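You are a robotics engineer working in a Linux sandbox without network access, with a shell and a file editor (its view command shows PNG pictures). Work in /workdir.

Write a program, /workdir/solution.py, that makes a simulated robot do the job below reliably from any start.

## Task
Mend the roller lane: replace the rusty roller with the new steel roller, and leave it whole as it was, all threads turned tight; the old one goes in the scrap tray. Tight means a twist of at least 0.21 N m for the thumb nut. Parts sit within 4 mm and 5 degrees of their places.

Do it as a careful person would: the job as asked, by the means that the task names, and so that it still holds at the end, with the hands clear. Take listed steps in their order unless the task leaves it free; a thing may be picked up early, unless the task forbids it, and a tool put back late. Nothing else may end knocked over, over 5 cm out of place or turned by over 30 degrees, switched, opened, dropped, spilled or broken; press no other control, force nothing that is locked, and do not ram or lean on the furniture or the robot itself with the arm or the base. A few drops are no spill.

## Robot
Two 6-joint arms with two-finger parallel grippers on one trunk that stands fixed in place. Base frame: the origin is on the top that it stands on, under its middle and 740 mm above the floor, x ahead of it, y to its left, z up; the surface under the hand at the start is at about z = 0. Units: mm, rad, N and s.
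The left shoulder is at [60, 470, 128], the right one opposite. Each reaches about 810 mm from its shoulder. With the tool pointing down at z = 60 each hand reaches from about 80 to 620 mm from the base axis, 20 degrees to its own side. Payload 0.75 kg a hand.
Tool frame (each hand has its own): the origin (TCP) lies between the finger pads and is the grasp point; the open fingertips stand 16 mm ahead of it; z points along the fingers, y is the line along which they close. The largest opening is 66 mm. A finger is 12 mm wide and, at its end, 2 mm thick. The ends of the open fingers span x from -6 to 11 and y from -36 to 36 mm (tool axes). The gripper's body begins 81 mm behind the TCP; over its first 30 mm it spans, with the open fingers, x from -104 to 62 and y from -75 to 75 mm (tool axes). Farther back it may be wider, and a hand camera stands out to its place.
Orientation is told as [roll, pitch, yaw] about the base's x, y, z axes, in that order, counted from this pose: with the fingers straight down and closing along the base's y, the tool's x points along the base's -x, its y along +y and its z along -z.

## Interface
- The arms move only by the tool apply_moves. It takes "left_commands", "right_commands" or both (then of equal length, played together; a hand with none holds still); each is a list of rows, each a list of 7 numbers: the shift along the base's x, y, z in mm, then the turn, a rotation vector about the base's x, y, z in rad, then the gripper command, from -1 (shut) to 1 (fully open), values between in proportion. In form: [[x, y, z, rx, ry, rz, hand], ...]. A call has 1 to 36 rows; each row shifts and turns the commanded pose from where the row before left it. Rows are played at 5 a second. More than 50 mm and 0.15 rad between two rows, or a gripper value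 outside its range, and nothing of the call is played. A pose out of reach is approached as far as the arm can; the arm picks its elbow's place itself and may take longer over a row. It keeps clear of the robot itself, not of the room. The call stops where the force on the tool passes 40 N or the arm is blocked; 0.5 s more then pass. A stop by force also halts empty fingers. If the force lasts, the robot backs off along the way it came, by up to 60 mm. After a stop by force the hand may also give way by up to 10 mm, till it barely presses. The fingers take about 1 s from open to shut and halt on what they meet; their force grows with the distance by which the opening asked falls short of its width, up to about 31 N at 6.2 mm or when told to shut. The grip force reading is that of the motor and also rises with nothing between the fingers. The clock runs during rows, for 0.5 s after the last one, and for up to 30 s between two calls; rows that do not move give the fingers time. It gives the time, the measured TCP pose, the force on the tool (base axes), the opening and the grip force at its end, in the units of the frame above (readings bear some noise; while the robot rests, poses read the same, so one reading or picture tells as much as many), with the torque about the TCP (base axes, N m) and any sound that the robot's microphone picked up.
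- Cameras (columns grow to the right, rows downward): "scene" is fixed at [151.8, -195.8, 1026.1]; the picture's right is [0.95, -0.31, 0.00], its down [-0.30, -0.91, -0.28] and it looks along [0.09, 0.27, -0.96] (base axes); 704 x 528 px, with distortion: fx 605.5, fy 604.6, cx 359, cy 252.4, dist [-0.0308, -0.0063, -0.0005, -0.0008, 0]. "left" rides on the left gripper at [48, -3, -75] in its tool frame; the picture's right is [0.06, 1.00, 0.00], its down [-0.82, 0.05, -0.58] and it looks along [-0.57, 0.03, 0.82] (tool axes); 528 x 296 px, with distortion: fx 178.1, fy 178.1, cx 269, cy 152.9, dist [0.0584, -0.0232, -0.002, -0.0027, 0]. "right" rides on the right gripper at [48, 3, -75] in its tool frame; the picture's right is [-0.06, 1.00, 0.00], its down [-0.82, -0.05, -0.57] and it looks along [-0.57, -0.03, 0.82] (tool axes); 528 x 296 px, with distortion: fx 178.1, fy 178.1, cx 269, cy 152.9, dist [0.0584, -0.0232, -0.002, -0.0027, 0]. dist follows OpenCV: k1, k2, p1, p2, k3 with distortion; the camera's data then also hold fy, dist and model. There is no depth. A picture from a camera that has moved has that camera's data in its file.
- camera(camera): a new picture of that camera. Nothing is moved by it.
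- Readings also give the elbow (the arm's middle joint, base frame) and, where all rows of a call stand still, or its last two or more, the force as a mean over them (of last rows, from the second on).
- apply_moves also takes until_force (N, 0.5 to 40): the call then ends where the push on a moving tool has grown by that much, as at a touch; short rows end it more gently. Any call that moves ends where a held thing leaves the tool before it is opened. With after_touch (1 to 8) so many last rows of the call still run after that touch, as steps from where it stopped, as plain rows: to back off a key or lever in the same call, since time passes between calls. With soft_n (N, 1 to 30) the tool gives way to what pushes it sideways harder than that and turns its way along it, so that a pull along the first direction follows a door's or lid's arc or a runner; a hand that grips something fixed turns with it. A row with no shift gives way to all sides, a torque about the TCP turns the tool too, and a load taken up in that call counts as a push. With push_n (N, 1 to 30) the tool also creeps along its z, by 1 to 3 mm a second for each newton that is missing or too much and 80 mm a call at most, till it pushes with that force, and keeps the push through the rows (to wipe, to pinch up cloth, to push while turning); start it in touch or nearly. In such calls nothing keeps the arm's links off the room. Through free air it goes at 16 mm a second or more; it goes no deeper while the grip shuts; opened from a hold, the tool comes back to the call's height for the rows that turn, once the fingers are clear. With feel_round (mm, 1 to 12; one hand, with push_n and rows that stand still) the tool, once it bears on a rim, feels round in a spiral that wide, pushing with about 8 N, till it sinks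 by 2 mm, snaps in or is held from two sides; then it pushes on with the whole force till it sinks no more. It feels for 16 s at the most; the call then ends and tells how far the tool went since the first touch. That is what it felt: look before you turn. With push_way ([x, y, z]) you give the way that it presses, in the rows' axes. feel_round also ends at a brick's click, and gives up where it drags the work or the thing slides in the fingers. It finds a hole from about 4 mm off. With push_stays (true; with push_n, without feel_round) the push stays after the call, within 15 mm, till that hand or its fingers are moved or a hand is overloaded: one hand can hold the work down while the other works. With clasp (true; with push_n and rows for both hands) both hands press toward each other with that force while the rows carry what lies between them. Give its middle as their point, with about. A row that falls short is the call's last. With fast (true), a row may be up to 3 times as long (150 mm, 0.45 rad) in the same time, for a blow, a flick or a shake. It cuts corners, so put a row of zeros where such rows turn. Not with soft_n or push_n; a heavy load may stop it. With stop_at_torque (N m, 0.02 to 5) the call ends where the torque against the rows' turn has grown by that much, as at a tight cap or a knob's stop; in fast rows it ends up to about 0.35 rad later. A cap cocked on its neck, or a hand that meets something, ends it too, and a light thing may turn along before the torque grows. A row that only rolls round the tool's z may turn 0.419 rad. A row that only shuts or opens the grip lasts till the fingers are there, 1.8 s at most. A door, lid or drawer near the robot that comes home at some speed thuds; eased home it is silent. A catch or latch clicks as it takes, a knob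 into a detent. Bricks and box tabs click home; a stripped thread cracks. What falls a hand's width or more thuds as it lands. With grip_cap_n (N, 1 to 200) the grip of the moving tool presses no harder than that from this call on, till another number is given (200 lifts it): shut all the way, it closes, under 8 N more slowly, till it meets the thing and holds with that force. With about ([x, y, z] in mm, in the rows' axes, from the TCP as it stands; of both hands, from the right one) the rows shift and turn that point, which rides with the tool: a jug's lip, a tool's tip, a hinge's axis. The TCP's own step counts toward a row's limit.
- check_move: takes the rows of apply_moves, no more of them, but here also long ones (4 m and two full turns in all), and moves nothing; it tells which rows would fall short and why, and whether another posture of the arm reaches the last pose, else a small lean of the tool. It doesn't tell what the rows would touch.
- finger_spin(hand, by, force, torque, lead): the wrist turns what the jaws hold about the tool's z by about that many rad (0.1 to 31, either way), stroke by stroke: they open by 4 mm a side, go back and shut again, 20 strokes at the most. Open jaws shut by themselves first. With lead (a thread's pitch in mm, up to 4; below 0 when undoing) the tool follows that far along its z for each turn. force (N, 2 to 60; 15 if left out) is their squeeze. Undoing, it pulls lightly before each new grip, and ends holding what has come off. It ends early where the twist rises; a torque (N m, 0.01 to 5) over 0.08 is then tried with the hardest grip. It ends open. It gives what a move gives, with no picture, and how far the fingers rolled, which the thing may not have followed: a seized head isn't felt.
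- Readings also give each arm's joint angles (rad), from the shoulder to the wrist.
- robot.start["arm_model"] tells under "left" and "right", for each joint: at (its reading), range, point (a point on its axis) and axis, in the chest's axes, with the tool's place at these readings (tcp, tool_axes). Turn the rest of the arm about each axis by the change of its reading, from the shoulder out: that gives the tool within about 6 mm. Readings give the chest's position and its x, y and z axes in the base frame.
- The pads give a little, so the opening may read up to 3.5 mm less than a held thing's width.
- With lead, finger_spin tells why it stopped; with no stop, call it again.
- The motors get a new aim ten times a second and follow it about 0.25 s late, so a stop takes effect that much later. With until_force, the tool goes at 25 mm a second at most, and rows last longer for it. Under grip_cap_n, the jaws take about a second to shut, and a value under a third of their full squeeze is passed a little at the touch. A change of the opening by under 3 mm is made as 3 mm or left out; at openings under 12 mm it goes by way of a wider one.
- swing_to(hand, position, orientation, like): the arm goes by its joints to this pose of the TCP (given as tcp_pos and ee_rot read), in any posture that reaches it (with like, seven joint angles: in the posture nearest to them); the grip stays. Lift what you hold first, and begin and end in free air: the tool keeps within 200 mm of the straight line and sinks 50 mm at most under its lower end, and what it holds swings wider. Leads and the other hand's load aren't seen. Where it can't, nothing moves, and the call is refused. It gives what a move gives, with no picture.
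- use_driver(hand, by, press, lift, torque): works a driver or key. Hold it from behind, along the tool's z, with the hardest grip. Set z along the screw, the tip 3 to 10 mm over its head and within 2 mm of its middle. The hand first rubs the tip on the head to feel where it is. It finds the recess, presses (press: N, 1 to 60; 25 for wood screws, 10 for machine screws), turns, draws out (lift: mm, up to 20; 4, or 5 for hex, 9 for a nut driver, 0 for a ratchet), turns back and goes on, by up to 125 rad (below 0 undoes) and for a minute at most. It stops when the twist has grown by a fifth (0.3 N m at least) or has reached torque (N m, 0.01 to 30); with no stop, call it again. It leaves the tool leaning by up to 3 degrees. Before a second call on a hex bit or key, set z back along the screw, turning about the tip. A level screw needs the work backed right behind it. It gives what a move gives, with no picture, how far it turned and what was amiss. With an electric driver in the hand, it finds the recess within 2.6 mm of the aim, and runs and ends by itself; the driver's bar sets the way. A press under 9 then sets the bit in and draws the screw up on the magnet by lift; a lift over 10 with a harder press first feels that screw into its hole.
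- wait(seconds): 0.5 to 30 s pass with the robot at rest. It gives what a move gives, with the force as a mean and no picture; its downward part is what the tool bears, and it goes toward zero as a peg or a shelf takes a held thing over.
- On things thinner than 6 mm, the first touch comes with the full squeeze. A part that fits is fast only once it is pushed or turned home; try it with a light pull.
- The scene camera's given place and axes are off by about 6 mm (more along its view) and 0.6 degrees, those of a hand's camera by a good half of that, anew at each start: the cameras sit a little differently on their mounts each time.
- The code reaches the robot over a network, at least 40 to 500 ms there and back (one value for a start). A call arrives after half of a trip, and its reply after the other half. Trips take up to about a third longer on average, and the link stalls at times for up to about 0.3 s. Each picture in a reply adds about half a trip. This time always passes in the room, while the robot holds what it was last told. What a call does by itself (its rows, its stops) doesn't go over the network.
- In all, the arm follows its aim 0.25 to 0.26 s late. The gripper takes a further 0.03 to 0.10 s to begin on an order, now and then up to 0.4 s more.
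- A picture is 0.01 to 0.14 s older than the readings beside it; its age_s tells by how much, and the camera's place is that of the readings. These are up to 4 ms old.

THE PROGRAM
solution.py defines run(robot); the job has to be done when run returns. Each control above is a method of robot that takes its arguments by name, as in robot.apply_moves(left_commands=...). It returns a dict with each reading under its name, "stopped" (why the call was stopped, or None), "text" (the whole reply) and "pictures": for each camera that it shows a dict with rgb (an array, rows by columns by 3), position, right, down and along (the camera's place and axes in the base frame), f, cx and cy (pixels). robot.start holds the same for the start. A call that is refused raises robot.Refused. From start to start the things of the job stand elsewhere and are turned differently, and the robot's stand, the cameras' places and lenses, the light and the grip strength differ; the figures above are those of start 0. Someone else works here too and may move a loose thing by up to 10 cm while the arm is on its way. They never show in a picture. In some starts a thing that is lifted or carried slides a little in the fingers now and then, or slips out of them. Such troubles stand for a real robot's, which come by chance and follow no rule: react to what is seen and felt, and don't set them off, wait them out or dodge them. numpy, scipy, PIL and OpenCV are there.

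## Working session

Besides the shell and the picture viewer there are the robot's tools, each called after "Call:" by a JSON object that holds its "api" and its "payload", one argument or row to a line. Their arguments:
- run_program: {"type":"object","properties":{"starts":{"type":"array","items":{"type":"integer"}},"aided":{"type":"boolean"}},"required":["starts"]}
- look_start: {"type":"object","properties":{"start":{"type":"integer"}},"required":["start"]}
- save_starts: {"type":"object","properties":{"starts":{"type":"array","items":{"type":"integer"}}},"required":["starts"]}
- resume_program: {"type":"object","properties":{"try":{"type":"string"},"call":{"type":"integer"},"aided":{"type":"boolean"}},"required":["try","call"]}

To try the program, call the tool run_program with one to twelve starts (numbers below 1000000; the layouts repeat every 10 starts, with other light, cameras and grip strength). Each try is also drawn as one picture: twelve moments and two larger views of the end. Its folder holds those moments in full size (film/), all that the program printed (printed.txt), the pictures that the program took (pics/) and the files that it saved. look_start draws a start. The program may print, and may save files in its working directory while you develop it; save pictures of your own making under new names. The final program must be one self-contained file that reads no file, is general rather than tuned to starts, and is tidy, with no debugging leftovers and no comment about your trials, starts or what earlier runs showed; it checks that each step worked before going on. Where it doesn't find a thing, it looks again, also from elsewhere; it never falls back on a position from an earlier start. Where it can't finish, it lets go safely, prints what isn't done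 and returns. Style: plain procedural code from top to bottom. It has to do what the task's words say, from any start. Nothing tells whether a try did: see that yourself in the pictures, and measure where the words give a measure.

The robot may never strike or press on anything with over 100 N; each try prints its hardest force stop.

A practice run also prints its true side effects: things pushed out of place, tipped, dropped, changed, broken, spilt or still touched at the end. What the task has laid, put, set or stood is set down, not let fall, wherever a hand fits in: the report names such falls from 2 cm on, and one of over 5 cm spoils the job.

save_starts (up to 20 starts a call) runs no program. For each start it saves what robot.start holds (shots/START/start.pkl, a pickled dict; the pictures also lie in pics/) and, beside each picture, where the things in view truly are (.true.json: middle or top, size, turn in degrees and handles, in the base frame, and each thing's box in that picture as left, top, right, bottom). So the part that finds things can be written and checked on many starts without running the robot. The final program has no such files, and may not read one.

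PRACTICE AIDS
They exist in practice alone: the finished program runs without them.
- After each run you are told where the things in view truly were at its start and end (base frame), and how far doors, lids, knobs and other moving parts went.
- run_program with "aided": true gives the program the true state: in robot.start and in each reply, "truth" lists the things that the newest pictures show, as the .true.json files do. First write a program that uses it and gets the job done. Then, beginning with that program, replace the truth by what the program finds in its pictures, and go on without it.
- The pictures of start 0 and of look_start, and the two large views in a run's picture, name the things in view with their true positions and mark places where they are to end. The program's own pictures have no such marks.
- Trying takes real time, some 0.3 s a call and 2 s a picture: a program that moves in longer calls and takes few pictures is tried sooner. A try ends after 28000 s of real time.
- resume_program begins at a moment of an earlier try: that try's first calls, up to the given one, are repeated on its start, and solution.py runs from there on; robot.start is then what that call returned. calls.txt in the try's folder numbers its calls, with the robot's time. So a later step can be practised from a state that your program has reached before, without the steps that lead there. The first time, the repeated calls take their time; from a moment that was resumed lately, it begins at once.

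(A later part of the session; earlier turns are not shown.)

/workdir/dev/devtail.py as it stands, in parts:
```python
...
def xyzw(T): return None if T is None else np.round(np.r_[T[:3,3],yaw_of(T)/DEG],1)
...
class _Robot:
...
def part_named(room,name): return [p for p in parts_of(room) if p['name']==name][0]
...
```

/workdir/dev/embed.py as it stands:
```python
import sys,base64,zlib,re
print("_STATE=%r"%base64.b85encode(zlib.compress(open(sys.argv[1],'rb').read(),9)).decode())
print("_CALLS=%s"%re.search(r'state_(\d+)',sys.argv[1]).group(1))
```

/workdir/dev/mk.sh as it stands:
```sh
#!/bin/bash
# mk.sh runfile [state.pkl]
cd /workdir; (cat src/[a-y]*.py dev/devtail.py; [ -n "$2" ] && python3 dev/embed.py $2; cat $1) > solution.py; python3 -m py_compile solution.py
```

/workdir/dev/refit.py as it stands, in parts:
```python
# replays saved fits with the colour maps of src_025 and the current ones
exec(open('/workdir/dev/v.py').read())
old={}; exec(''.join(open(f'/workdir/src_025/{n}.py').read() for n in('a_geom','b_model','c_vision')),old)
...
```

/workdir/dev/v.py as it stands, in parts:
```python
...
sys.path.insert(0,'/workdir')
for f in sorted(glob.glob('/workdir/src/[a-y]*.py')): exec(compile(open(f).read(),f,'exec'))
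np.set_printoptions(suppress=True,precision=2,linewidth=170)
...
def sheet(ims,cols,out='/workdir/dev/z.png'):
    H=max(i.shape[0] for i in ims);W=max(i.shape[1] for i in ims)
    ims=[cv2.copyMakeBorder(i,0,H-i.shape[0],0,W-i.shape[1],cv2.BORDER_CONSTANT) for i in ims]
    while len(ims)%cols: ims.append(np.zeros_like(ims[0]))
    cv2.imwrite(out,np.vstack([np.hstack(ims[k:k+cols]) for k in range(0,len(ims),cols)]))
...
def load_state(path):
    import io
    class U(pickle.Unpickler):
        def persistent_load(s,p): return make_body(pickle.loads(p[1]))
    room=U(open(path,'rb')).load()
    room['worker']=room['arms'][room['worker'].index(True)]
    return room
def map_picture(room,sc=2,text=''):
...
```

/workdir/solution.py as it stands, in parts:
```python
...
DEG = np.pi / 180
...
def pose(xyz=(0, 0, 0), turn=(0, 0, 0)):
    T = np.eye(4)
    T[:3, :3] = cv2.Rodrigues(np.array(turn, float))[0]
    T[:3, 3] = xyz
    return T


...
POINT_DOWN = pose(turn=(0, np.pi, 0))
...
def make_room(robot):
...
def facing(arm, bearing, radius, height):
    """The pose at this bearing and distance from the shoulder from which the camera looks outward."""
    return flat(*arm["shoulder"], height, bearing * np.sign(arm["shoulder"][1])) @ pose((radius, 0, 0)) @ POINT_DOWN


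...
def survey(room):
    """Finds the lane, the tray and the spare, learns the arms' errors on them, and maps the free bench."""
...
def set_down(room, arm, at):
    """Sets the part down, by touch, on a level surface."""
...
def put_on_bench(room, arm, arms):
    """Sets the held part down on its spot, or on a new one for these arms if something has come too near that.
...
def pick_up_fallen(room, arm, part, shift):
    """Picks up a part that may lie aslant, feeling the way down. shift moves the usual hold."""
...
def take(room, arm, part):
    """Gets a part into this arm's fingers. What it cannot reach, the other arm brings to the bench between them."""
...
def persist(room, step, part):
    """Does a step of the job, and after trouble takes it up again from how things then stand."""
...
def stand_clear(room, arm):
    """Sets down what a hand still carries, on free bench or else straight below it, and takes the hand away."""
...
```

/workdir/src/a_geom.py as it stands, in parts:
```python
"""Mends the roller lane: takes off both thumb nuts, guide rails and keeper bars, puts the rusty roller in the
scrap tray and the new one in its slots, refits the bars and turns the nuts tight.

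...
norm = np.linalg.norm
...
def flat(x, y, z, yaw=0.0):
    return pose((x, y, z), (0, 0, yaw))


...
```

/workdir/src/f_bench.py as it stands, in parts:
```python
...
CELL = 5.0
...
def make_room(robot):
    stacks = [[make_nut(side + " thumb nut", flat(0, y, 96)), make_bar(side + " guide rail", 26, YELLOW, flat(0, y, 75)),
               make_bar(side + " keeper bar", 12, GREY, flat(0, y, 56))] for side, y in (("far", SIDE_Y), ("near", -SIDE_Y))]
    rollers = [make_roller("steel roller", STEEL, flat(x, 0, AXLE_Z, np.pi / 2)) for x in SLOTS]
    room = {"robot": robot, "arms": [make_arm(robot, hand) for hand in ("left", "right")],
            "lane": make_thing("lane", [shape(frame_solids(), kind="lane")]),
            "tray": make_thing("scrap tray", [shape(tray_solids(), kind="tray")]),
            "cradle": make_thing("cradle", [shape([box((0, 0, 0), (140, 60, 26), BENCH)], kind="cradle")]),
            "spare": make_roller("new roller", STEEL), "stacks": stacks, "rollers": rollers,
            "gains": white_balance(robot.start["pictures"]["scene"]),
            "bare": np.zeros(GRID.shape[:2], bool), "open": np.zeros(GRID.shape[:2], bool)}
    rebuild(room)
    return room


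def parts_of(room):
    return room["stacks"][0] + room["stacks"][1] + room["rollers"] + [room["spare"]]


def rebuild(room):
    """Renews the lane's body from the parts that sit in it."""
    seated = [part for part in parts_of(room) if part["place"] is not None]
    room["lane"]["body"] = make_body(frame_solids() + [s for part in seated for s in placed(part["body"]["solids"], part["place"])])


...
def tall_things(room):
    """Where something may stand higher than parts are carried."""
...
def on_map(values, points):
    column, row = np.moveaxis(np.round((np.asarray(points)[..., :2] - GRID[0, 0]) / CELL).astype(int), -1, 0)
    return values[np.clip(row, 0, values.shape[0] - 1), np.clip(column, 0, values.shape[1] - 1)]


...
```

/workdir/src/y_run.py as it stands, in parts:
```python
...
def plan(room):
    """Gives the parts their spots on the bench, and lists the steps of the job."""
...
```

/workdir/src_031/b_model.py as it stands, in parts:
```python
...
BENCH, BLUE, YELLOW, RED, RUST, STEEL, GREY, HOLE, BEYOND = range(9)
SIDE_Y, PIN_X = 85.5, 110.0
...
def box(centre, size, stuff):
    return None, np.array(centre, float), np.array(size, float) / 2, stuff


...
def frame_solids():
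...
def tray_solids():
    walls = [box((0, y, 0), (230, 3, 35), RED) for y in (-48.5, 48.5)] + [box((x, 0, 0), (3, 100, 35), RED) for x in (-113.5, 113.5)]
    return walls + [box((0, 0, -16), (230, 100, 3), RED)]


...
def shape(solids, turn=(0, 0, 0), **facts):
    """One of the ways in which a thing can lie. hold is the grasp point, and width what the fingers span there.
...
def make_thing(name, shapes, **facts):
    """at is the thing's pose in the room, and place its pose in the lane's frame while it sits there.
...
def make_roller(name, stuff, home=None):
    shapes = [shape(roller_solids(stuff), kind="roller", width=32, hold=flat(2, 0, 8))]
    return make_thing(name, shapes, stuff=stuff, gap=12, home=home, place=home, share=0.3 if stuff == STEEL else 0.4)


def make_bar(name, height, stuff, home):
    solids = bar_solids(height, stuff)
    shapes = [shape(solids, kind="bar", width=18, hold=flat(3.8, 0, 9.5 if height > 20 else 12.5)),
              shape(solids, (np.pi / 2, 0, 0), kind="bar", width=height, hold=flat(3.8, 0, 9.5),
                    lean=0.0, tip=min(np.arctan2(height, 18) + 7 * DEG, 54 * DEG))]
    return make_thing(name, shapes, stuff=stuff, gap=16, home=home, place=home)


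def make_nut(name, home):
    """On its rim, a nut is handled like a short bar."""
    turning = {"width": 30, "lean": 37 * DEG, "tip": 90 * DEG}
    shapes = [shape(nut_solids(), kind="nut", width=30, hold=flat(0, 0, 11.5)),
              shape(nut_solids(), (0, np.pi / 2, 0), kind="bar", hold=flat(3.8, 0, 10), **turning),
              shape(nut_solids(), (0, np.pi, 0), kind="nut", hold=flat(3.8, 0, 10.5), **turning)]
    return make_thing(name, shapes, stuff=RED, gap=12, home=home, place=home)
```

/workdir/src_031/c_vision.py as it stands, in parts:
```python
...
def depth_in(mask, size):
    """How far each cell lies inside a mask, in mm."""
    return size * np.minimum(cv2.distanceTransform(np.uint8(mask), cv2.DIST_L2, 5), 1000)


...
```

```bash
cd /workdir; cat src/i_fallen.py; cat dev/devtail.py
```

```text
# ---------------------------------------------------------------- finding a part that has fallen

RANDOM = np.random.default_rng(0)
ALOFT = 210.0
LEVEL = 8.0
LEVELS = np.arange(4.0, 150, LEVEL)
SPACE = np.vstack([np.dstack([GRID, np.full(GRID.shape[:2], z)]) for z in LEVELS])


def traces(room, view, stuff):
    """For each cell above the bench: 1 if the picture shows this material there and no known thing accounts for it,
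    -1 if it shows another, 0 if it does not tell."""
    eye = inv(view["T"])
    pixels = np.dstack(np.meshgrid(*(np.arange(0, size, 2) for size in view["free"].shape[::-1])))
    depth, material = cast([(thing["body"], eye @ thing["at"]) for thing in lying_about(room)], rays(view, pixels).reshape(-1, 3))
    known = cv2.dilate(np.float32(material == stuff).reshape(pixels.shape[:2]), np.ones((3, 3)))
    seen = apply(eye, SPACE)
    places = project(view, seen)
    colour = cv2.morphologyEx(view["maps"][stuff][::2, ::2], cv2.MORPH_CLOSE, np.ones((9, 9) if stuff == RED else (1, 1)))
    sign = sample(np.minimum(2 * colour - 1, 1 - known), places / 2)
    hidden = seen[..., 2] > sample(np.float32(np.minimum(depth, 1e4)).reshape(known.shape), places / 2)
    tells = usable(view, places) & (seen[..., 2] > 0.3 * norm(seen, axis=2)) & ~hidden
    return (sign * tells).reshape(len(LEVELS), *GRID.shape[:2]) * ~covered([room["tray"]] * (stuff == RED), 25)


def best_match(votes, part, last):
    """The pose at which a part best fills the cells that the pictures' traces agree on, and its score."""
    volume = sum(votes) / (sum(np.abs(vote) for vote in votes) + 1)
    length, width, _ = part["shapes"][0]["body"]["solids"][0][2]
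    inner = np.c_[np.linspace(4 - length, length - 4, 17), np.resize([-0.4 * width, 0.4 * width], 17)]
    outer = np.vstack([inner[::2] * [1, 0] + [0, side * (width + 16)] for side in (-1, 1)] + [[-length - 16, 0], [length + 16, 0]] * 2)

    def values(lines, offsets):
        x, y, z, yaw, slope = lines.T[:, :, None]
        level = x + 1j * y + (offsets[:, 0] * np.cos(slope) + 1j * offsets[:, 1]) * np.exp(1j * yaw)
        z = z - offsets[:, 0] * np.sin(slope)
        cells = [np.maximum(z - LEVELS[0], 0) / LEVEL, (level.imag - GRID[0, 0, 1]) / CELL, (level.real - GRID[0, 0, 0]) / CELL]
        return np.where(z > 3, map_coordinates(volume, cells, order=1), -1)

    seeds = RANDOM.choice(SPACE.reshape(-1, 3)[volume.ravel() >= min(0.4, volume.max())], 40000)
    slopes = RANDOM.normal(0, 0.2, len(seeds)) * RANDOM.integers(2, size=len(seeds))
    lines = np.c_[seeds, yaw_of(last) + RANDOM.uniform(-0.5, 0.5, len(seeds)) * np.pi, slopes]
    for spread in np.geomspace(10, 1, 9):
        lines[:, 4] *= length > 2 * width
        scores = values(lines, inner).mean(1) - np.maximum(values(lines, outer), 0).mean(1)
        scores -= norm(lines[:, :2] - last[:2, 3], axis=1) / 2500 + 0.1 * np.abs(lines[:, 4])
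        best = lines[np.argsort(-scores)[:400]]
        lines = np.repeat(best, 10, 0) + RANDOM.normal(size=(4000, 5)) * spread * [1, 1, 0.7, 0.7 / length, 0.5 / length]
    return flat(*best[0, :4]) @ pose(turn=(0, best[0, 4], 0)), scores.max()


def fit_fallen(room, views, part, at, spread):
    """Fits a part's whole pose to the pictures in turn. Returns it, and the share of its edges that they show there."""
    cov, counts = np.diag(np.square(spread)), np.array([0, 20])
    for view in views:
        eye = inv(view["T"])
        others = [(thing["body"], eye @ thing["at"]) for thing in lying_about(room, part) if thing is not room["cradle"]]
        result = fit(view, part["body"], eye @ at, eye @ at, cov + np.diag(LOCAL_ERROR ** 2), others)
        if result["share"] > 0.3:
            at, cov = view["T"] @ result["T"], result["cov"]
        counts += result["count"], result["expected"]
    return at, counts[0] / counts[1]


def recognise(room, views, part, guesses, scales):
    """Gives a part that of the guessed shapes and poses which fits the pictures best. Returns whether it fits well."""
    rolling = 1e-4 if part["kind"] == "roller" else 0.25
    spread = np.array([10, 6, 8, rolling, 0.06, 0.04] if part["half"][0] > 50 else [6, 6, 8, 0.2, 0.2, 0.3])
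    fits = []
    for each, at in guesses:
        for scale in scales:
            at, share = fit_fallen(room, views, dict(part, **each), at, scale * spread)
        off_bench = ramp(abs(at[2, 3] - each["half"][2]), 1.5, 6)
        fits.append((share - 0.2 * (1 - at[2, 2]) - 0.1 * off_bench, share, each, at))
    _, share, each, at = max(fits, key=lambda entry: entry[0])
    if share > 0.8 * part["share"]:
        part.update(each, at=at)
    return share > 0.8 * part["share"]


def ways_to_lie(part, at):
    """Each of a part's shapes, at the turns about a pose that the traces leave open."""
    for each in part["shapes"]:
        if each["kind"] != "bar":
            yield each, at
        elif each["half"][0] > 50:
            yield from ((each, at @ pose(turn=(roll_angle, 0, 0))) for roll_angle in (0, 0.6))
        else:
            yield from ((each, at @ flat(0, 0, 0, yaw)) for yaw in np.arange(0, 360, 40) * DEG)


def go_aloft(arm):
    """Raises a hand over anything that may have come to stick up."""
    rise(arm)
    T = where(arm)
    out = T[:2, 3] - arm["shoulder"]
    if T[2, 3] < ALOFT - 15:
        line(arm, flat(*(arm["shoulder"] + out * min(1, 495 / norm(out))), ALOFT, yaw_of(T @ POINT_DOWN)) @ POINT_DOWN)


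def views_round(room, at):
    """Pictures of a place from several sides."""
    arm, views = nearest_arm(room, at), []
    rest(room, other_arm(room, arm))
    go_aloft(arm)
    set_grip(arm, FULL_OPENING)
    depth = depth_in(tall_things(room), CELL)
    for vantage in vantages(room, arm, at):
        if views and on_map(depth, vantage[:3, 3]) > 30:
            break
        travel(room, arm, vantage)
        views.append(take_view(room, arm))
        locate(arm, views[-1], room["lane"], (0.5, 0, 0.002))
    return views


def find_fallen(room, part):
    """Looks for a lost part round where it was last, then all over the bench, and makes sure of it from close by."""
    last, lane = part["at"], room["lane"]
    for arm in room["arms"]:
        go_aloft(arm)
    find_again(room, room["worker"], lane)
    votes = [traces(room, view, part["stuff"]) for view in views_round(room, last)]
    for overview in overviews(room):
        votes.append(traces(room, overview, part["stuff"]))
        guess, score = best_match(votes, part, last)
        if score > 0.25:
            views = views_round(room, guess)
            votes += [traces(room, view, part["stuff"]) for view in views]
            guess, score = best_match(votes, part, last)
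            if score > 0.3 and recognise(room, views, part, ways_to_lie(part, guess), (1, 0.5)):
                break
    else:
        raise Trouble(f"the {part['name']} cannot be found")
    part.update(lost=False, fallen=not scrapped(room, part), spot=None)
    off = inv(lane["at"] @ part["home"]) @ part["at"]
    height = np.clip(off[2, 3], 0, THREAD * (part["kind"] == "nut"))
    if part["lie"] == 0 and norm(off[:3, 3] - [0, 0, height]) + part["half"][0] * norm(off[1:3, 0]) * (part["kind"] != "nut") < 6:
        part.update(place=raised(part["home"], height), fallen=False)
        rebuild(room)


# ---------------------------------------------------------------- picking up a part that has fallen

def crowding(room, part, tool, tall):
    """How deep the open fingers and the gripper's body would be in other things at this pose of the tool."""
    outline = [[x, y, -81] for x in np.linspace(-104, 62, 9) for y in np.linspace(-75, 75, 9)]
    for side in (-1, 1):
        a, b, c, d = finger_corners(part["width"] + part["gap"] + 4, side)
        outline += [tip + share * (back - tip) for tip, back in ((b, a), (c, d), (c, a)) for share in np.linspace(0, 2.5, 8)]
    points = apply(tool, np.array(outline) + [0, 0, 2])
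    depth = 0.5 * on_map(tall, points).max()
    for thing in lying_about(room, part):
        local = apply(inv(thing["at"]), points)
        depth += np.maximum(top_view(thing["body"], local[:, :2])[1] - local[:, 2], 0).sum()
    return depth


def choose_hold(room, part):
    """The arm and the shift of the usual hold, along a part or round it, that leave the fingers most room.

    The tool leans where it cannot reach the part upright.
    """
    if part["kind"] == "nut":
        shifts = [flat(0, 0, 0, yaw) for yaw in np.arange(-90, 90, 30) * DEG]
    else:
        shifts = [flat(x, 0, 0) for x in np.unique(np.linspace(-0.3, 0.3, 9) * part["half"][0] * (part["half"][0] > 50))]
    tall, choices = depth_in(tall_things(room), CELL), []
    for arm, shift, lean in product(room["arms"], shifts, (0, 10, -10, 20, -20)):
        shift = shift @ pose(turn=(0, lean * DEG, 0))
        trial = dict(part, hold=shift @ part["shapes"][part["lie"]]["hold"])
        twist = twist_for(arm, trial, part["at"])
        if twist is not None:
            cost = crowding(room, part, tool_pose(arm, trial, part["at"], twist), tall) + 0.3 * abs(shift[0, 3]) + abs(lean)
            choices.append((cost + 50 * (arm is not room["worker"]) + RANDOM.uniform(0, 4), arm, shift))
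    if not choices:
        raise Trouble(f"the {part['name']} lies out of reach")
    return min(choices, key=lambda choice: choice[0])[1:]


def pick_up_fallen(room, arm, part, shift):
    """Picks up a part that may lie aslant, feeling the way down. shift moves the usual hold."""
    rest(room, other_arm(room, arm))
    go_aloft(arm)
    part["hold"] = shift @ part["shapes"][part["lie"]]["hold"]
    twist, views = reach(arm, part, part["at"]), []

    def above(height):
        return tool_pose(arm, part, part["at"], twist) @ pose((0, 0, -height))

    travel(room, arm, backed(above(0), max(CRUISE, above(80)[2, 3])))
    for height in (70, 35):
        set_grip(arm, part["width"] + part["gap"])
        line(arm, above(height), 12)
        views.append(take_view(room, arm))
        alike = [(each, part["at"]) for each in part["shapes"] if each["kind"] == part["kind"]]
        if not recognise(room, views, part, alike, (0.4,)):
            lose(room, part, "cannot be seen from close by")
        part["hold"] = shift @ part["hold"]
    set_grip(arm, part["width"] + part["gap"])
    settle(arm, above(30))
    if lower(arm, above(0), aslant=True) > 5:
        lose(room, part, "leaves the fingers no room")
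    grip(room, arm, part)
    lift(room, arm, part, max(CRUISE, where(arm)[2, 3] + 90))


def open_bench(room, arm, part):
    """The pose at which a part and a hand that leans along its x have most room. Its y points to or from the shoulder."""
    space = depth_in(room["bare"] & ~covered(lying_about(room), 0) & ~tall_things(room), CELL)
    needed = [(x, y, 0) for x in np.linspace(-110, 90 if part["lean"] else 0, 8) for y in (-50, 0, 50)]
    needed += [(0, y, 0) for y in np.linspace(-1, 1, 9) * part["half"][0]]
    spots = [facing(arm, bearing, radius, part["half"][2]) @ POINT_DOWN @ flat(0, 0, 0, side * np.pi / 2)
             for bearing in np.arange(-80, 100, 3) * DEG for radius in (340, 380, 420, 460) for side in (-1, 1)]
    return max(spots, key=lambda at: on_map(space, apply(at, needed)).min())


def turn_over(room, arm):
    """Sets the held part down on open bench, takes it anew, and tips it onto its next face.

    The gripper's body keeps the rail from being tipped past its balance, so the leaving finger pushes it over.
    """
    part = arm["held"]
    lie, spot = part["lie"], open_bench(room, arm, part)
    set_down(room, arm, spot @ flat(0, 0, 0, np.pi / 2 * (part["half"][0] > 50)))
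    heading = yaw_of(inv(part["at"] @ reach(arm, part, part["at"])) @ spot) * (part["kind"] == "nut")
    pick_up_fallen(room, arm, part, flat(0, 0, 0, heading) @ pose(turn=(0, part["lean"], 0)))
    if part["lie"] != lie:
        return
    quarters = np.round(yaw_of(inv(spot) @ where(arm) @ arm["in_hand"]) / (np.pi / 2))
    at = spot @ pose(turn=(0, -part["tip"], 0)) @ flat(0, 0, 0, quarters * np.pi / 2)
    goal = raised(at, -apply(at, part["body"]["points"])[:, 2].min()) @ inv(arm["in_hand"])
    line(arm, raised(goal, 90), 12)
    line(arm, raised(goal, 20), 8)
    lower(arm, raised(goal, -8), 2.0)
    down = where(arm)
    let_go(arm, 3.2)
    part["lost"], away = True, -down[:2, 2] / norm(down[:2, 2])
    line(arm, nudged(down, np.r_[18 * away, -2, 0, 0, 0]), 2.5, free=False)
    line(arm, nudged(down, np.r_[48 * away, 12, 0, 0, 0]), 5)
    line(arm, raised(where(arm), 70), 12)
    line(arm, flat(*where(arm)[:2, 3], CRUISE, yaw_of(spot) + np.pi / 2 * quarters * (part["half"][0] > 50)) @ POINT_DOWN)


def put_right(room, part):
    """Finds a part that is lost, and lays one that has fallen upright on the bench."""
    for _ in range(8):
        if part["lost"]:
            find_fallen(room, part)
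        if not part["fallen"]:
            return
        arm = next((arm for arm in room["arms"] if arm["held"]), None)
        if arm is None:
            arm, shift = choose_hold(room, part)
            pick_up_fallen(room, arm, part, shift)
            line(arm, tool_pose(arm, part, levelled(where(arm) @ arm["in_hand"]), np.eye(4)))
        if part["lie"] > 0:
            turn_over(room, arm)
        else:
            put_on_bench(room, arm, [arm])
            part["fallen"] = False
    raise Trouble(f"the {part['name']} cannot be laid upright")


# ======== development logging
import pickle as _pk, os as _os, time as _time, functools as _ft, base64 as _b64, zlib as _zl
_LOG=open('log.txt','w'); _N={'views':0,'calls':0,'depth':0,'t':0,'truth':None}
np.set_printoptions(suppress=True,precision=2,linewidth=200)
def log(*a):
    _LOG.write('  '*_N['depth']+' '.join(str(np.round(x,2)) if isinstance(x,(float,np.floating)) else str(x) for x in a)+'\n'); _LOG.flush()
def vec(T): return np.r_[T[:3,3],turn_of(T)/DEG]
def xyzw(T): return None if T is None else np.round(np.r_[T[:3,3],yaw_of(T)/DEG],1)
def dg(a,b): return gap(a,b)*[1,1,1,1/DEG,1/DEG,1/DEG]
def keep(tag,view,**k):
    d={a:b for a,b in view.items() if a not in('maps','rgb')}; d['rgb']=np.clip(view['rgb']+0.5,0,255).astype(np.uint8); d.update(k); d['tag']=f"{_N['views']} {tag}"
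    with open('views.pkl','ab') as f: _pk.dump(d,f)
    view['n']=_N['views']; _N['views']+=1; return view['n']
def brief(arm):
    r=arm['reply']; h=arm['hand']
    return f"F={r[h+'_force']} T={r[h+'_ft_torque']} o={r[h+'_opening']} g={r[h+'_gripper_force']}"+(f" STOP={r['stopped']}" if r['stopped'] else '')
class _Robot:
    def __init__(s,r): s._r=r; s.start=r.start; s.Refused=r.Refused
    def __getattr__(s,n):
        f=getattr(s._r,n)
        def g(**k):
            _N['calls']+=1; r=f(**k); _N['t']=r.get('t',_N['t'])
            if 'truth' in r: _N['truth']=r['truth']
            for l in r['text'].split('\n'):
                if 'sound' in l or 'heard' in l: log('SOUND',l)
            if r.get('stopped'): log('STOPPED',r['stopped'])
            return r
        return g
def _strip(room):
    arms=[{k:v for k,v in a.items() if k not in('robot','reply')} for a in room['arms']]
    out={k:v for k,v in room.items() if k not in('robot','arms','worker')}
    out['arms']=arms; out['worker']=[a is room.get('worker') for a in room['arms']]
    return out
def checkpoint(room,tag):
    class P(_pk.Pickler):
        def persistent_id(s,o):
            if isinstance(o,dict) and 'solids' in o: return ('body',_pk.dumps(o['solids']))
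    with open(f"state_{_N['calls']}.pkl",'wb') as f: P(f).dump(_strip(room))
    log('CHECKPOINT',_N['calls'],tag,'t',_N['t'],'cpu',round(_time.process_time()))
def restore(robot,state,calls):
    import io
    class U(_pk.Unpickler):
        def persistent_load(s,p): return make_body(_pk.loads(p[1]))
    room=U(io.BytesIO(_zl.decompress(_b64.b85decode(state)))).load(); _N['calls']=calls
    room['robot']=robot; r=robot.wait(seconds=0.5)
    room.setdefault('gains',1)
    for a in room['arms']: a['robot']=robot; note(a,r); a.setdefault('gains',1)
    room['worker']=room['arms'][room['worker'].index(True)]
    return room
def _name(a):
    if isinstance(a,dict): return a.get('name') or a.get('hand')
    if isinstance(a,np.ndarray) and a.shape==(4,4): return str(xyzw(a))
    if isinstance(a,(int,float)): return str(round(a,2))
def _trace(name):
    f=globals()[name]
    @_ft.wraps(f)
    def g(*a,**k):
        log(name,*[n for n in map(_name,a) if n],f"[c{_N['calls']}]"); _N['depth']+=1
        try: r=f(*a,**k)
        except Trouble as e: _N['depth']-=1; log('TROUBLE',name,e); raise
        _N['depth']-=1
        if r is not None and name not in('approach','views_round'): log(' ->',xyzw(r) if isinstance(r,np.ndarray) and r.shape==(4,4) else r)
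        return r
    globals()[name]=g
_FITS=[]
_fit=fit
def fit(view,body,T0,pivot,spread,others=(),reaches=(10,6,4,3)):
    r=_fit(view,body,T0,pivot,spread,others,reaches); _FITS[:]=[r]
    with open('fits.pkl','ab') as f: _pk.dump((view.get('n'),body['solids'],T0,pivot,spread,[(b['solids'],T) for b,T in others],reaches,r),f)
    return r
_tv=take_view
_hf=hide_fingers
def hide_fingers(view,*a):
    _hf(view,*a); view['n']=_N['views']
def take_view(room,arm):
    v=_tv(room,arm); keep(arm['hand'],v,tool=where(arm),mount=arm['mount'],truth=_N['truth']); return v
_sv=scene_view
def scene_view(room):
    v=_sv(room); keep('scene',v); return v
_loc=locate
def locate(arm,view,thing,doubt,guess=None):
    b=where(arm); a=thing['at']; ok=_loc(arm,view,thing,doubt,guess); r=_FITS[0]
    log(f"v{view.get('n')} locate {thing['name']} {'ok' if ok else 'FAILED'} {r['share']:.2f}/{r['count']} at {xyzw(b@POINT_DOWN)} corr",np.round(dg(where(arm),b),1),'thing',np.round(dg(thing['at'],a)[[0,1,2,5]],1))
    return ok
_ch=check_hold
def check_hold(room,arm,view):
    ok=_ch(room,arm,view); r=_FITS[0]
    log(f"v{view.get('n')} hold {'ok' if ok else 'FAILED'} {r['share']:.2f}/{r['count']}",np.round(dg(arm['in_hand'],inv(arm['held']['hold']@POINT_DOWN)),1)); return ok
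_se=search
def search(view,thing,near,*a):
    t=_time.process_time(); r=_se(view,thing,near,*a); log(f"v{view.get('n')} search {thing['name']}",xyzw(r[0]),r[1],'was',xyzw(near),f'{_time.process_time()-t:.1f}s'); return r
_low=lower
def lower(arm,goal,*a,**k):
    global follow
    L=follow; tr=[]
    def l2(arm,*b,**c):
        L(arm,*b,**c); d=gap(where(arm),goal); tr.append(f"{d[2]:.1f}({d[0]:.1f},{d[1]:.1f}):{reading(arm,'force')[2]:.0f}")
    follow=l2
    try: r=_low(arm,goal,*a,**k)
    finally: follow=L; log('lower',' '.join(tr))
    return r
_roll=roll
def roll(arm,angle,*a,**k):
    b=where(arm); w=wrist(arm); r=_roll(arm,angle,*a,**k)
    log('roll',angle,'got',wrist(arm)-w,'shift',np.round(gap(where(arm),b)[:3],1),'tilt',np.round((where(arm)[:2,2]-b[:2,2])/DEG,1),brief(arm),k or ''); return r
_sg=set_grip
def set_grip(arm,o,**k):
    g=arm['grip']; r=_sg(arm,o,**k)
    if g!=arm['grip'] and o<15: log('grip',o,brief(arm))
    return r
_set=settle
def settle(arm,goal,*a,**k):
    c=_N['calls']; _set(arm,goal,*a,**k); log('settle',_N['calls']-c,np.round(dg(goal,where(arm)),1))
for _n in ('survey find_lane hunt inspect find_again approach pick_up lift set_down seat put_in_lane offset_seen share_bench unscrew comes_off screw_on work_down wiggle tighten screw_down take scrap refit lay_aside find_fallen put_right turn_over pick_up_fallen open_bench views_round put_on_bench stand_clear').split():
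    if _n in globals(): _trace(_n)
_per=persist
def persist(room,step,part):
    room['step']=room.get('step',-1)+1; checkpoint(room,f"before {room['step']} {part['name']}"); return _per(room,step,part)
def eul(T): return np.round(np.r_[T[:3,3],Rotation.from_matrix(T[:3,:3]).as_euler('xyz')/DEG])
def truth_of(part):
    name=part['name'].replace('far ','').replace('near ','').replace('new','steel')
    tr=[(t['centre'],t['yaw'],t['tilt']) for t in _N['truth'] or [] if t['name']==name and 'centre' in t]
    return min(tr,key=lambda t:norm(np.array(t[0])-part['at'][:3,3])) if tr else None
_bm=best_match
def best_match(votes,part,last):
    r=_bm(votes,part,last); log('match',len(votes),eul(r[0]),r[1]); return r
_rec=recognise
def recognise(room,views,part,guesses,scales):
    ok=_rec(room,views,part,guesses,scales); log(f"v{views[-1].get('n')} recognise",ok,'lie',part['lie'],eul(part['at']),'TRUE',truth_of(part)); return ok
_ff=fit_fallen
def fit_fallen(room,views,part,at,spread):
    r=_ff(room,views,part,at,spread); _N.setdefault('ff',[]).append((part['lie'],round(r[1],2))); return r
_rec2=recognise
def recognise(*a):
    _N['ff']=[]; ok=_rec2(*a); log('  shares',{k:float(max(s for l,s in _N['ff'] if l==k)) for k,_ in _N['ff']}); return ok
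_pr=put_right
def put_right(room,part):
    if part['lost'] or part['fallen']:
        room['part']=part['name']; checkpoint(room,'put_right '+part['name']); return _pr(room,part)
_to=turn_over
def turn_over(room,arm):
    room['part']=arm['held']['name']; checkpoint(room,'turn_over'); return _to(room,arm)
_plan=plan
def plan(room):
    steps=_plan(room); room['steps']=[(s.__name__,p['name']) for s,p in steps]; return steps
def part_named(room,name): return [p for p in parts_of(room) if p['name']==name][0]
def carry_on(room):
    first=room['step']; room['step']-=1
    for s,n in room['steps'][first:]:
        persist(room,globals()[s],part_named(room,n))
# ---- practice drops: open the fingers after so many rows of a carry
_DROP={'rows':None,'room':None,'p':lambda part:0,'rng':np.random.default_rng(0),'max':45}
def _dropping(s,**k):
    room=_DROP['room']; key=[n for n in k if n.endswith('_commands')][0]
    arm=room and [a for a in room['arms'] if a['hand']==key[:-9]][0]
    send_=_Robot.__getattr__(s,'apply_moves')
    if not arm or not arm['held'] or _DROP['rows'] is None: return send_(**k)
    rows=k[key]
    if len(rows)<=_DROP['rows']: _DROP['rows']-=len(rows); return send_(**k)
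    n=_DROP['rows']; _DROP['rows']=None
    wide=2*(arm['held']['width']+14)/66-1
    rows=[r[:6]+[wide if i>=n else r[6]] for i,r in enumerate(rows[:min(n+3,36)])]
    send_(**{key:rows}); r=send_(**{key:[[0]*6+[-1]]}); r['stopped']='practice drop: the held thing left the tool'
    log('DROP',arm['held']['name'],r[arm['hand']+'_tcp_pos'],'opening',r[arm['hand']+'_opening'])
    return r
_Robot.apply_moves=_dropping
_lift=lift
def lift(room,arm,part,*a):
    _DROP['rows']=int(_DROP['rng'].integers(4,_DROP['max'])) if not part['fallen'] and _DROP['rng'].random()<_DROP['p'](part) else None
    return _lift(room,arm,part,*a)
_mr=make_room
def make_room(robot):
    _DROP['room']=_mr(robot); _DROP['rng']=np.random.default_rng(int(abs(robot.start['left_tcp_pos'][0])*10)+_DROP.get('seed',0)); return _DROP['room']
_run=run
def run(robot): _run(_Robot(robot))
```

```bash
cd /workdir; ls -d runs/025* runs/026* runs/031*; for d in runs/025* runs/026*; do echo $d $(ls $d/state_* | sed 's/.*state_//;s/.pkl//' | sort -n | head -2); done; ls runs/031_start106*; cat runs/031_start106*/printed.txt; nproc
```

```text
runs/025_start20
runs/025_start21
runs/025_start22
runs/025_start23
runs/025_start24
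runs/025_start25
runs/025_start26
runs/025_start27
runs/025_start28
runs/025_start29
runs/025_start4
runs/025_start5
runs/026_start30
runs/026_start31
runs/026_start33
runs/026_start35
runs/031_start100
runs/031_start101
runs/031_start102
runs/031_start103
runs/031_start104
runs/031_start105
runs/031_start106
runs/031_start107
runs/031_start108
runs/031_start109
runs/025_start20 29 149
runs/025_start21 29 146
runs/025_start22 28 147
runs/025_start23 32 146
runs/025_start24 31 164
runs/025_start25 31 146
runs/025_start26 28 143
runs/025_start27 30 140
runs/025_start28 49 162
runs/025_start29 30 157
runs/025_start4 32 159
runs/025_start5 32 149
runs/026_start30 30 151
runs/026_start31 29 139
runs/026_start33 35 160
runs/026_start35 50 174
calls.txt
film
film.png
pics
printed.txt
solution.py
Trouble: the far keeper bar slipped out of the fingers.
Trouble: the near keeper bar slipped out of the fingers.
Trouble: the far thumb nut's place is out of the left arm's reach.
Trouble: the far thumb nut's place is out of the right arm's reach.
Trouble: the far thumb nut's place is out of the right arm's reach.
Trouble: the far thumb nut's place is out of the right arm's reach.
Trouble: the far thumb nut's place is out of the right arm's reach.
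Trouble: the far thumb nut's place is out of the right arm's reach.
Trouble: the far thumb nut's place is out of the right arm's reach.
Giving up: it did not work in seven attempts.
Not done: screw on the far thumb nut, screw on the near thumb nut.
2
```

```bash
cd /workdir; cat > dev/spots.py <<'EOF'
import sys,re
src=sys.argv[1]
code=open('/workdir/dev/v.py').read().replace('/workdir/src/',f'/workdir/{src}/')
exec(code)
def upgrade(room):
    class R: pass
    new={}
    def conv(t,proto):
        proto.update({k:t[k] for k in ('at','place','home') if k in t}); return proto
    stacks=[[make_nut(side+" thumb nut",flat(0,y,96)),make_bar(side+" guide rail",26,YELLOW,flat(0,y,75)),make_bar(side+" keeper bar",12,GREY,flat(0,y,56))] for side,y in (("far",SIDE_Y),("near",-SIDE_Y))]
    room['stacks']=stacks
    k=[r['name'] for r in room['rollers']].index('rusty roller')
    room['rollers']=[make_roller(r['name'],RUST if i==k else STEEL,r['home']) for i,r in enumerate(room['rollers'])]
    room['rusty']=room['rollers'][k]
    room['spare']=conv(room['spare'],make_roller('new roller',STEEL))
    room['lane']=conv(room['lane'],make_thing("lane",[shape(frame_solids(),kind="lane")]))
    room['tray']=conv(room['tray'],make_thing("scrap tray",[shape(tray_solids(),kind="tray")]))
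    room['cradle']=conv(room['cradle'],make_thing("cradle",[shape([box((0,0,0),(140,60,26),BENCH)],kind="cradle")]))
    rebuild(room); return room
ims=[]
for s in range(20,30):
    f=min(glob.glob(f'/workdir/runs/025_start{s}/state_*.pkl'),key=lambda p:int(re.findall(r'state_(\d+)',p)[0]))
    room=upgrade(load_state(f)); t=time.time()
    steps=plan(room)
    tall=depth_in(~tall_things(room),CELL)
    print(s,f'{time.time()-t:.1f}s',[(p['name'].replace('far ','f').replace('near ','n')[:3],int(norm(p['spot'][:2,3]-room['worker']['shoulder'])),int(on_map(tall,p['spot'][:3,3]))) if p['spot'] is not None else (p['name'],None) for p in parts_of(room) if p in ()or any(p is q for q in room['stacks'][0]+room['stacks'][1]+[room['rusty']])])
    for p in parts_of(room):
        if p['spot'] is not None: p['at'],p['place']=p['spot'],None
    ims.append(map_picture(room,1.5,str(s))[20:,0:])
sheet(ims,3,f'/workdir/dev/z_{src}.png')
EOF
python3 dev/spots.py src_031 > /tmp/a.txt 2>&1 & python3 dev/spots.py src > /tmp/b.txt 2>&1; wait; cat /tmp/a.txt; echo; cat /tmp/b.txt
```

```text
Traceback (most recent call last):
  File "/workdir/dev/spots.py", line 23, in <module>
    room=upgrade(load_state(f)); t=time.time()
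  File "/workdir/dev/spots.py", line 13, in upgrade
    room['rollers']=[make_roller(r['name'],RUST if i==k else STEEL,r['home']) for i,r in enumerate(room['rollers'])]
                                                                   ~^^^^^^^^
KeyError: 'home'

Traceback (most recent call last):
  File "/workdir/dev/spots.py", line 23, in <module>
    room=upgrade(load_state(f)); t=time.time()
  File "/workdir/dev/spots.py", line 13, in upgrade
    room['rollers']=[make_roller(r['name'],RUST if i==k else STEEL,r['home']) for i,r in enumerate(room['rollers'])]
                                                                   ~^^^^^^^^
KeyError: 'home'
```

```bash
cd /workdir; sed -i "s/RUST if i==k else STEEL,r\['home'\])/RUST if i==k else STEEL,r['place'])/" dev/spots.py; python3 dev/spots.py src_031 > /tmp/a.txt 2>&1 & cd /workdir; sleep 0.5; python3 dev/spots.py src > /tmp/b.txt 2>&1; wait; cat /tmp/a.txt; echo; cat /tmp/b.txt
```

```text
20 1.4s [('fth', 316, 163), ('fgu', 459, 105), ('fke', 414, 90), ('nth', 402, 167), ('ngu', 347, 95), ('nke', 493, 136), ('rus', 598, 110)]
21 0.6s [('fth', 491, 195), ('fgu', 493, 95), ('fke', 410, 175), ('nth', 290, 95), ('ngu', 335, 114), ('nke', 434, 90), ('rus', 465, 95)]
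22 22.2s [('fth', 316, 98), ('fgu', 313, 177), ('fke', 449, 168), ('nth', 380, 90), ('ngu', 363, 75), ('nke', 509, 115), ('rus', 485, 95)]
23 10.9s [('fth', 462, 95), ('fgu', 330, 229), ('fke', 300, 97), ('nth', 465, 94), ('ngu', 298, 118), ('nke', 393, 165), ('rus', 528, 70)]
24 9.4s [('fth', 292, 95), ('fgu', 316, 115), ('fke', 393, 190), ('nth', 345, 165), ('ngu', 282, 131), ('nke', 481, 100), ('rus', 618, 122)]
25 26.5s [('fth', 460, 100), ('fgu', 330, 174), ('fke', 300, 83), ('nth', 396, 75), ('ngu', 434, 135), ('nke', 277, 122), ('rus', 400, 79)]
26 2.9s [('fth', 311, 93), ('fgu', 442, 79), ('fke', 351, 165), ('nth', 547, 75), ('ngu', 297, 163), ('nke', 471, 115), ('rus', 485, 95)]
27 4.6s [('fth', 294, 145), ('fgu', 462, 95), ('fke', 361, 112), ('nth', 518, 100), ('ngu', 376, 140), ('nke', 442, 120), ('rus', 568, 93)]
28 2.8s [('fth', 314, 72), ('fgu', 400, 120), ('fke', 445, 80), ('nth', 310, 65), ('ngu', 335, 69), ('nke', 470, 145), ('rus', 468, 105)]
29 0.9s [('fth', 454, 237), ('fgu', 466, 170), ('fke', 461, 140), ('nth', 323, 157), ('ngu', 286, 115), ('nke', 314, 104), ('rus', 475, 95)]

20 1.3s [('fth', 452, 106), ('fgu', 329, 174), ('fke', 400, 178), ('nth', 320, 91), ('ngu', 455, 162), ('nke', 522, 125), ('rus', 598, 110)]
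21 0.7s [('fth', 491, 195), ('fgu', 400, 185), ('fke', 429, 165), ('nth', 290, 95), ('ngu', 284, 131), ('nke', 512, 114), ('rus', 455, 95)]
22 11.9s [('fth', 300, 199), ('fgu', 329, 185), ('fke', 441, 170), ('nth', 342, 115), ('ngu', 268, 90), ('nke', 500, 122), ('rus', 485, 95)]
23 2.6s [('fth', 460, 105), ('fgu', 342, 213), ('fke', 286, 147), ('nth', 289, 110), ('ngu', 300, 97), ('nke', 393, 165), ('rus', 528, 70)]
24 7.5s [('fth', 281, 115), ('fgu', 291, 180), ('fke', 394, 190), ('nth', 358, 125), ('ngu', 306, 108), ('nke', 465, 120), ('rus', 618, 122)]
25 16.5s [('fth', 410, 148), ('fgu', 352, 197), ('fke', 317, 171), ('nth', 417, 145), ('ngu', 290, 81), ('nke', 274, 110), ('rus', 400, 79)]
26 0.9s [('fth', 290, 205), ('fgu', 360, 225), ('fke', 414, 175), ('nth', 291, 109), ('ngu', 473, 125), ('nke', 304, 92), ('rus', 485, 95)]
27 2.9s [('fth', 470, 168), ('fgu', 296, 153), ('fke', 408, 176), ('nth', 290, 100), ('ngu', 481, 105), ('nke', 332, 90), ('rus', 568, 93)]
28 1.9s [('fth', 465, 155), ('fgu', 370, 141), ('fke', 395, 140), ('nth', 333, 88), ('ngu', 440, 105), ('nke', 311, 65), ('rus', 456, 95)]
29 0.7s [('fth', 454, 237), ('fgu', 431, 200), ('fke', 299, 155), ('nth', 483, 175), ('ngu', 519, 180), ('nke', 304, 112), ('rus', 456, 95)]
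```

View /workdir/dev/z_src.png

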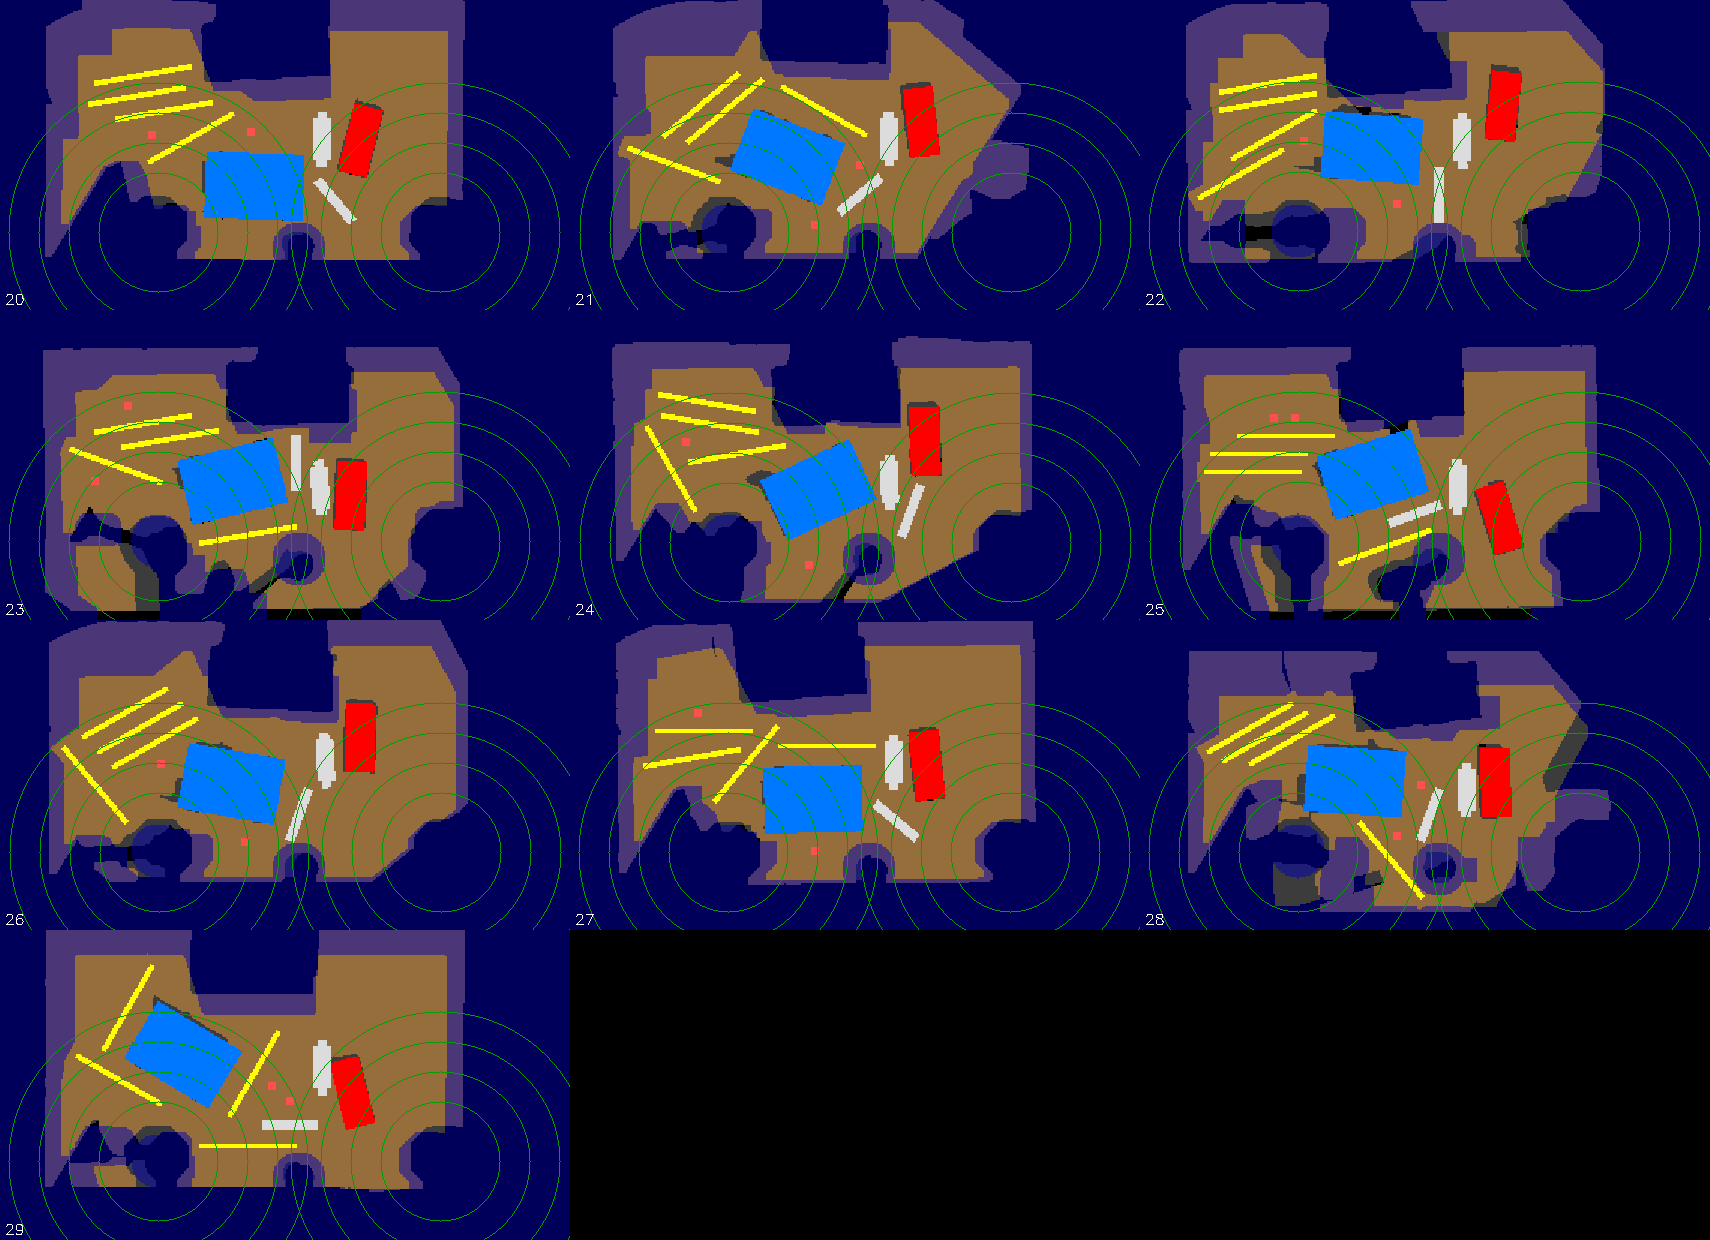

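```bash
cd /workdir; cat > dev/x17.py <<'EOF'
def run(robot):
    robot=_Robot(robot); room=make_room(robot); survey(room); steps=plan(room); arm=room['worker']
    nut=part_named(room,'far thumb nut')
    persist(room,lay_aside,nut)
    for radius,bearing in ((600,14),(585,8)):
        def far(room,part):
            pick_up_fallen(room,arm,part,pose(turn=(0,-20*DEG,0)))
            at=facing(arm,bearing*DEG,radius,part['half'][2])@POINT_DOWN
            set_down(room,arm,at)
        persist(room,far,nut)
        print('nut put at',xyzw(nut['at']))
        def back(room,part):
            take(room,arm,part); put_on_bench(room,arm,[arm])
        persist(room,back,nut)
        print('nut back at',xyzw(nut['at']))
    persist(room,screw_on,nut)
    for a in room['arms']: stand_clear(room,a)
EOF
dev/mk.sh dev/x17.py; wc -l solution.py
```

```text
2128 solution.py
```

Call:
{"api": "run_program", "payload": {
  "starts": [7,6]
}}

```text
start 7: the program ran to its end; ended at 958 s after 589 calls; force stops 0; side effects: none; picture: runs/032_start7/film.png
truly, at the start (base frame, mm): roller lane frame middle [234.0, 192.0, 51.0], turned -89.0 degrees; steel roller middle [232.0, 330.0, 45.0], turned -89.0 degrees; steel roller middle [233.0, 275.0, 45.0], turned -89.0 degrees; steel roller middle [234.0, 220.0, 45.0], turned -89.0 degrees; steel roller middle [355.0, -76.0, 30.0], turned -90.0 degrees; steel roller middle [236.0, 110.0, 45.0], turned -89.0 degrees; steel roller middle [237.0, 55.0, 45.0], turned -89.0 degrees; keeper bar middle [149.0, 191.0, 56.0], turned -89.0 degrees; guide rail middle [149.0, 191.0, 75.0], turned -89.0 degrees; keeper bar middle [320.0, 194.0, 56.0], turned -89.0 degrees; guide rail middle [320.0, 194.0, 75.0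], turned -89.0 degrees; thumb nut middle [149.0, 191.0, 96.0], turned -89.0 degrees; thumb nut middle [320.0, 194.0, 96.0], turned -89.0 degrees; rusty roller middle [235.0, 165.0, 45.0], turned -89.0 degrees; scrap tray top [342.0, -186.0, 4.0], turned -85.0 degrees; roller lane leaflet middle [665.0, 225.0, 133.0], turned -87.0 degrees
truly, at the end (base frame, mm): roller lane frame middle [234.0, 192.0, 51.0], turned -89.0 degrees; steel roller middle [232.0, 330.0, 45.0], turned -89.0 degrees; steel roller middle [233.0, 275.0, 45.0], turned -89.0 degrees; steel roller middle [234.0, 220.0, 45.0], turned -89.0 degrees; steel roller middle [355.0, -76.0, 30.0], turned -90.0 degrees; steel roller middle [236.0, 110.0, 45.0], turned -89.0 degrees; steel roller middle [237.0, 55.0, 45.0], turned -89.0 degrees; keeper bar middle [149.0, 191.0, 56.0], turned -89.0 degrees; guide rail middle [149.0, 191.0, 75.0], turned -89.0 degrees; keeper bar middle [320.0, 194.0, 56.0], turned -89.0 degrees; guide rail middle [320.0, 194.0, 75.0], turned -89.0 degrees; thumb nut middle [149.0, 191.0, 96.0], turned -89.0 degrees; thumb nut middle [320.0, 194.0, 96.0], turned 38.0 degrees; rusty roller middle [235.0, 165.0, 45.0], turned -89.0 degrees; scrap tray top [342.0, -186.0, 4.0], turned -85.0 degrees
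Trouble: something is in the way of the far thumb nut.
nut put at [647.  614.4   8.2  13.8]
Trouble: the far thumb nut lies too far out.
nut back at [530.8 595.2   8.2  14.5]
nut put at [640.7 551.4   8.2   7.9]
Trouble: the far thumb nut lies too far out.
nut back at [534.7 595.7   8.2  15.2]

start 6: the program ran to its end; ended at 1062 s after 624 calls; force stops 0; side effects: none; picture: runs/032_start6/film.png
truly, at the start (base frame, mm): roller lane frame middle [280.0, 237.0, 51.0], turned -100.0 degrees; steel roller middle [303.0, 373.0, 45.0], turned -100.0 degrees; steel roller middle [294.0, 319.0, 45.0], turned -100.0 degrees; steel roller middle [284.0, 264.0, 45.0], turned -100.0 degrees; steel roller middle [355.0, -76.0, 30.0], turned -90.0 degrees; steel roller middle [265.0, 156.0, 45.0], turned -100.0 degrees; steel roller middle [256.0, 102.0, 45.0], turned -100.0 degrees; keeper bar middle [195.0, 252.0, 56.0], turned -100.0 degrees; guide rail middle [195.0, 252.0, 75.0], turned -100.0 degrees; keeper bar middle [364.0, 222.0, 56.0], turned -100.0 degrees; guide rail middle [364.0, 222.0, 75.0], turned -100.0 degrees; thumb nut middle [195.0, 252.0, 96.0], turned -100.0 degrees; thumb nut middle [364.0, 222.0, 96.0], turned -100.0 degrees; rusty roller middle [275.0, 210.0, 45.0], turned -100.0 degrees; scrap tray top [423.0, -192.0, 4.0], turned -94.0 degrees; scrap tray middle [423.0, -192.0, 18.0], turned -94.0 degrees
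truly, at the end (base frame, mm): roller lane frame middle [280.0, 237.0, 51.0], turned -100.0 degrees; steel roller middle [303.0, 373.0, 45.0], turned -100.0 degrees; steel roller middle [294.0, 319.0, 45.0], turned -100.0 degrees; steel roller middle [284.0, 265.0, 45.0], turned -100.0 degrees; steel roller middle [355.0, -76.0, 30.0], turned -90.0 degrees; steel roller middle [265.0, 157.0, 45.0], turned -100.0 degrees; steel roller middle [256.0, 102.0, 45.0], turned -100.0 degrees; keeper bar middle [195.0, 252.0, 56.0], turned -100.0 degrees; guide rail middle [195.0, 252.0, 75.0], turned -100.0 degrees; keeper bar middle [364.0, 223.0, 56.0], turned -100.0 degrees; guide rail middle [364.0, 223.0, 75.0], turned -100.0 degrees; thumb nut middle [195.0, 252.0, 96.0], turned -100.0 degrees; thumb nut middle [364.0, 223.0, 96.0], turned 43.0 degrees; rusty roller middle [275.0, 211.0, 45.0], turned -100.0 degrees; scrap tray top [423.0, -192.0, 4.0], turned -94.0 degrees
Trouble: the far thumb nut cannot be seen from close by.
nut put at [641.3 613.8   8.2  13.7]
Trouble: the far thumb nut lies too far out.
nut back at [592.2 543.3   8.2   8.1]
nut put at [638.9 547.9   8.2   7.7]
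Trouble: the far thumb nut lies too far out.
nut back at [597.  547.6   8.2   8.7]
```

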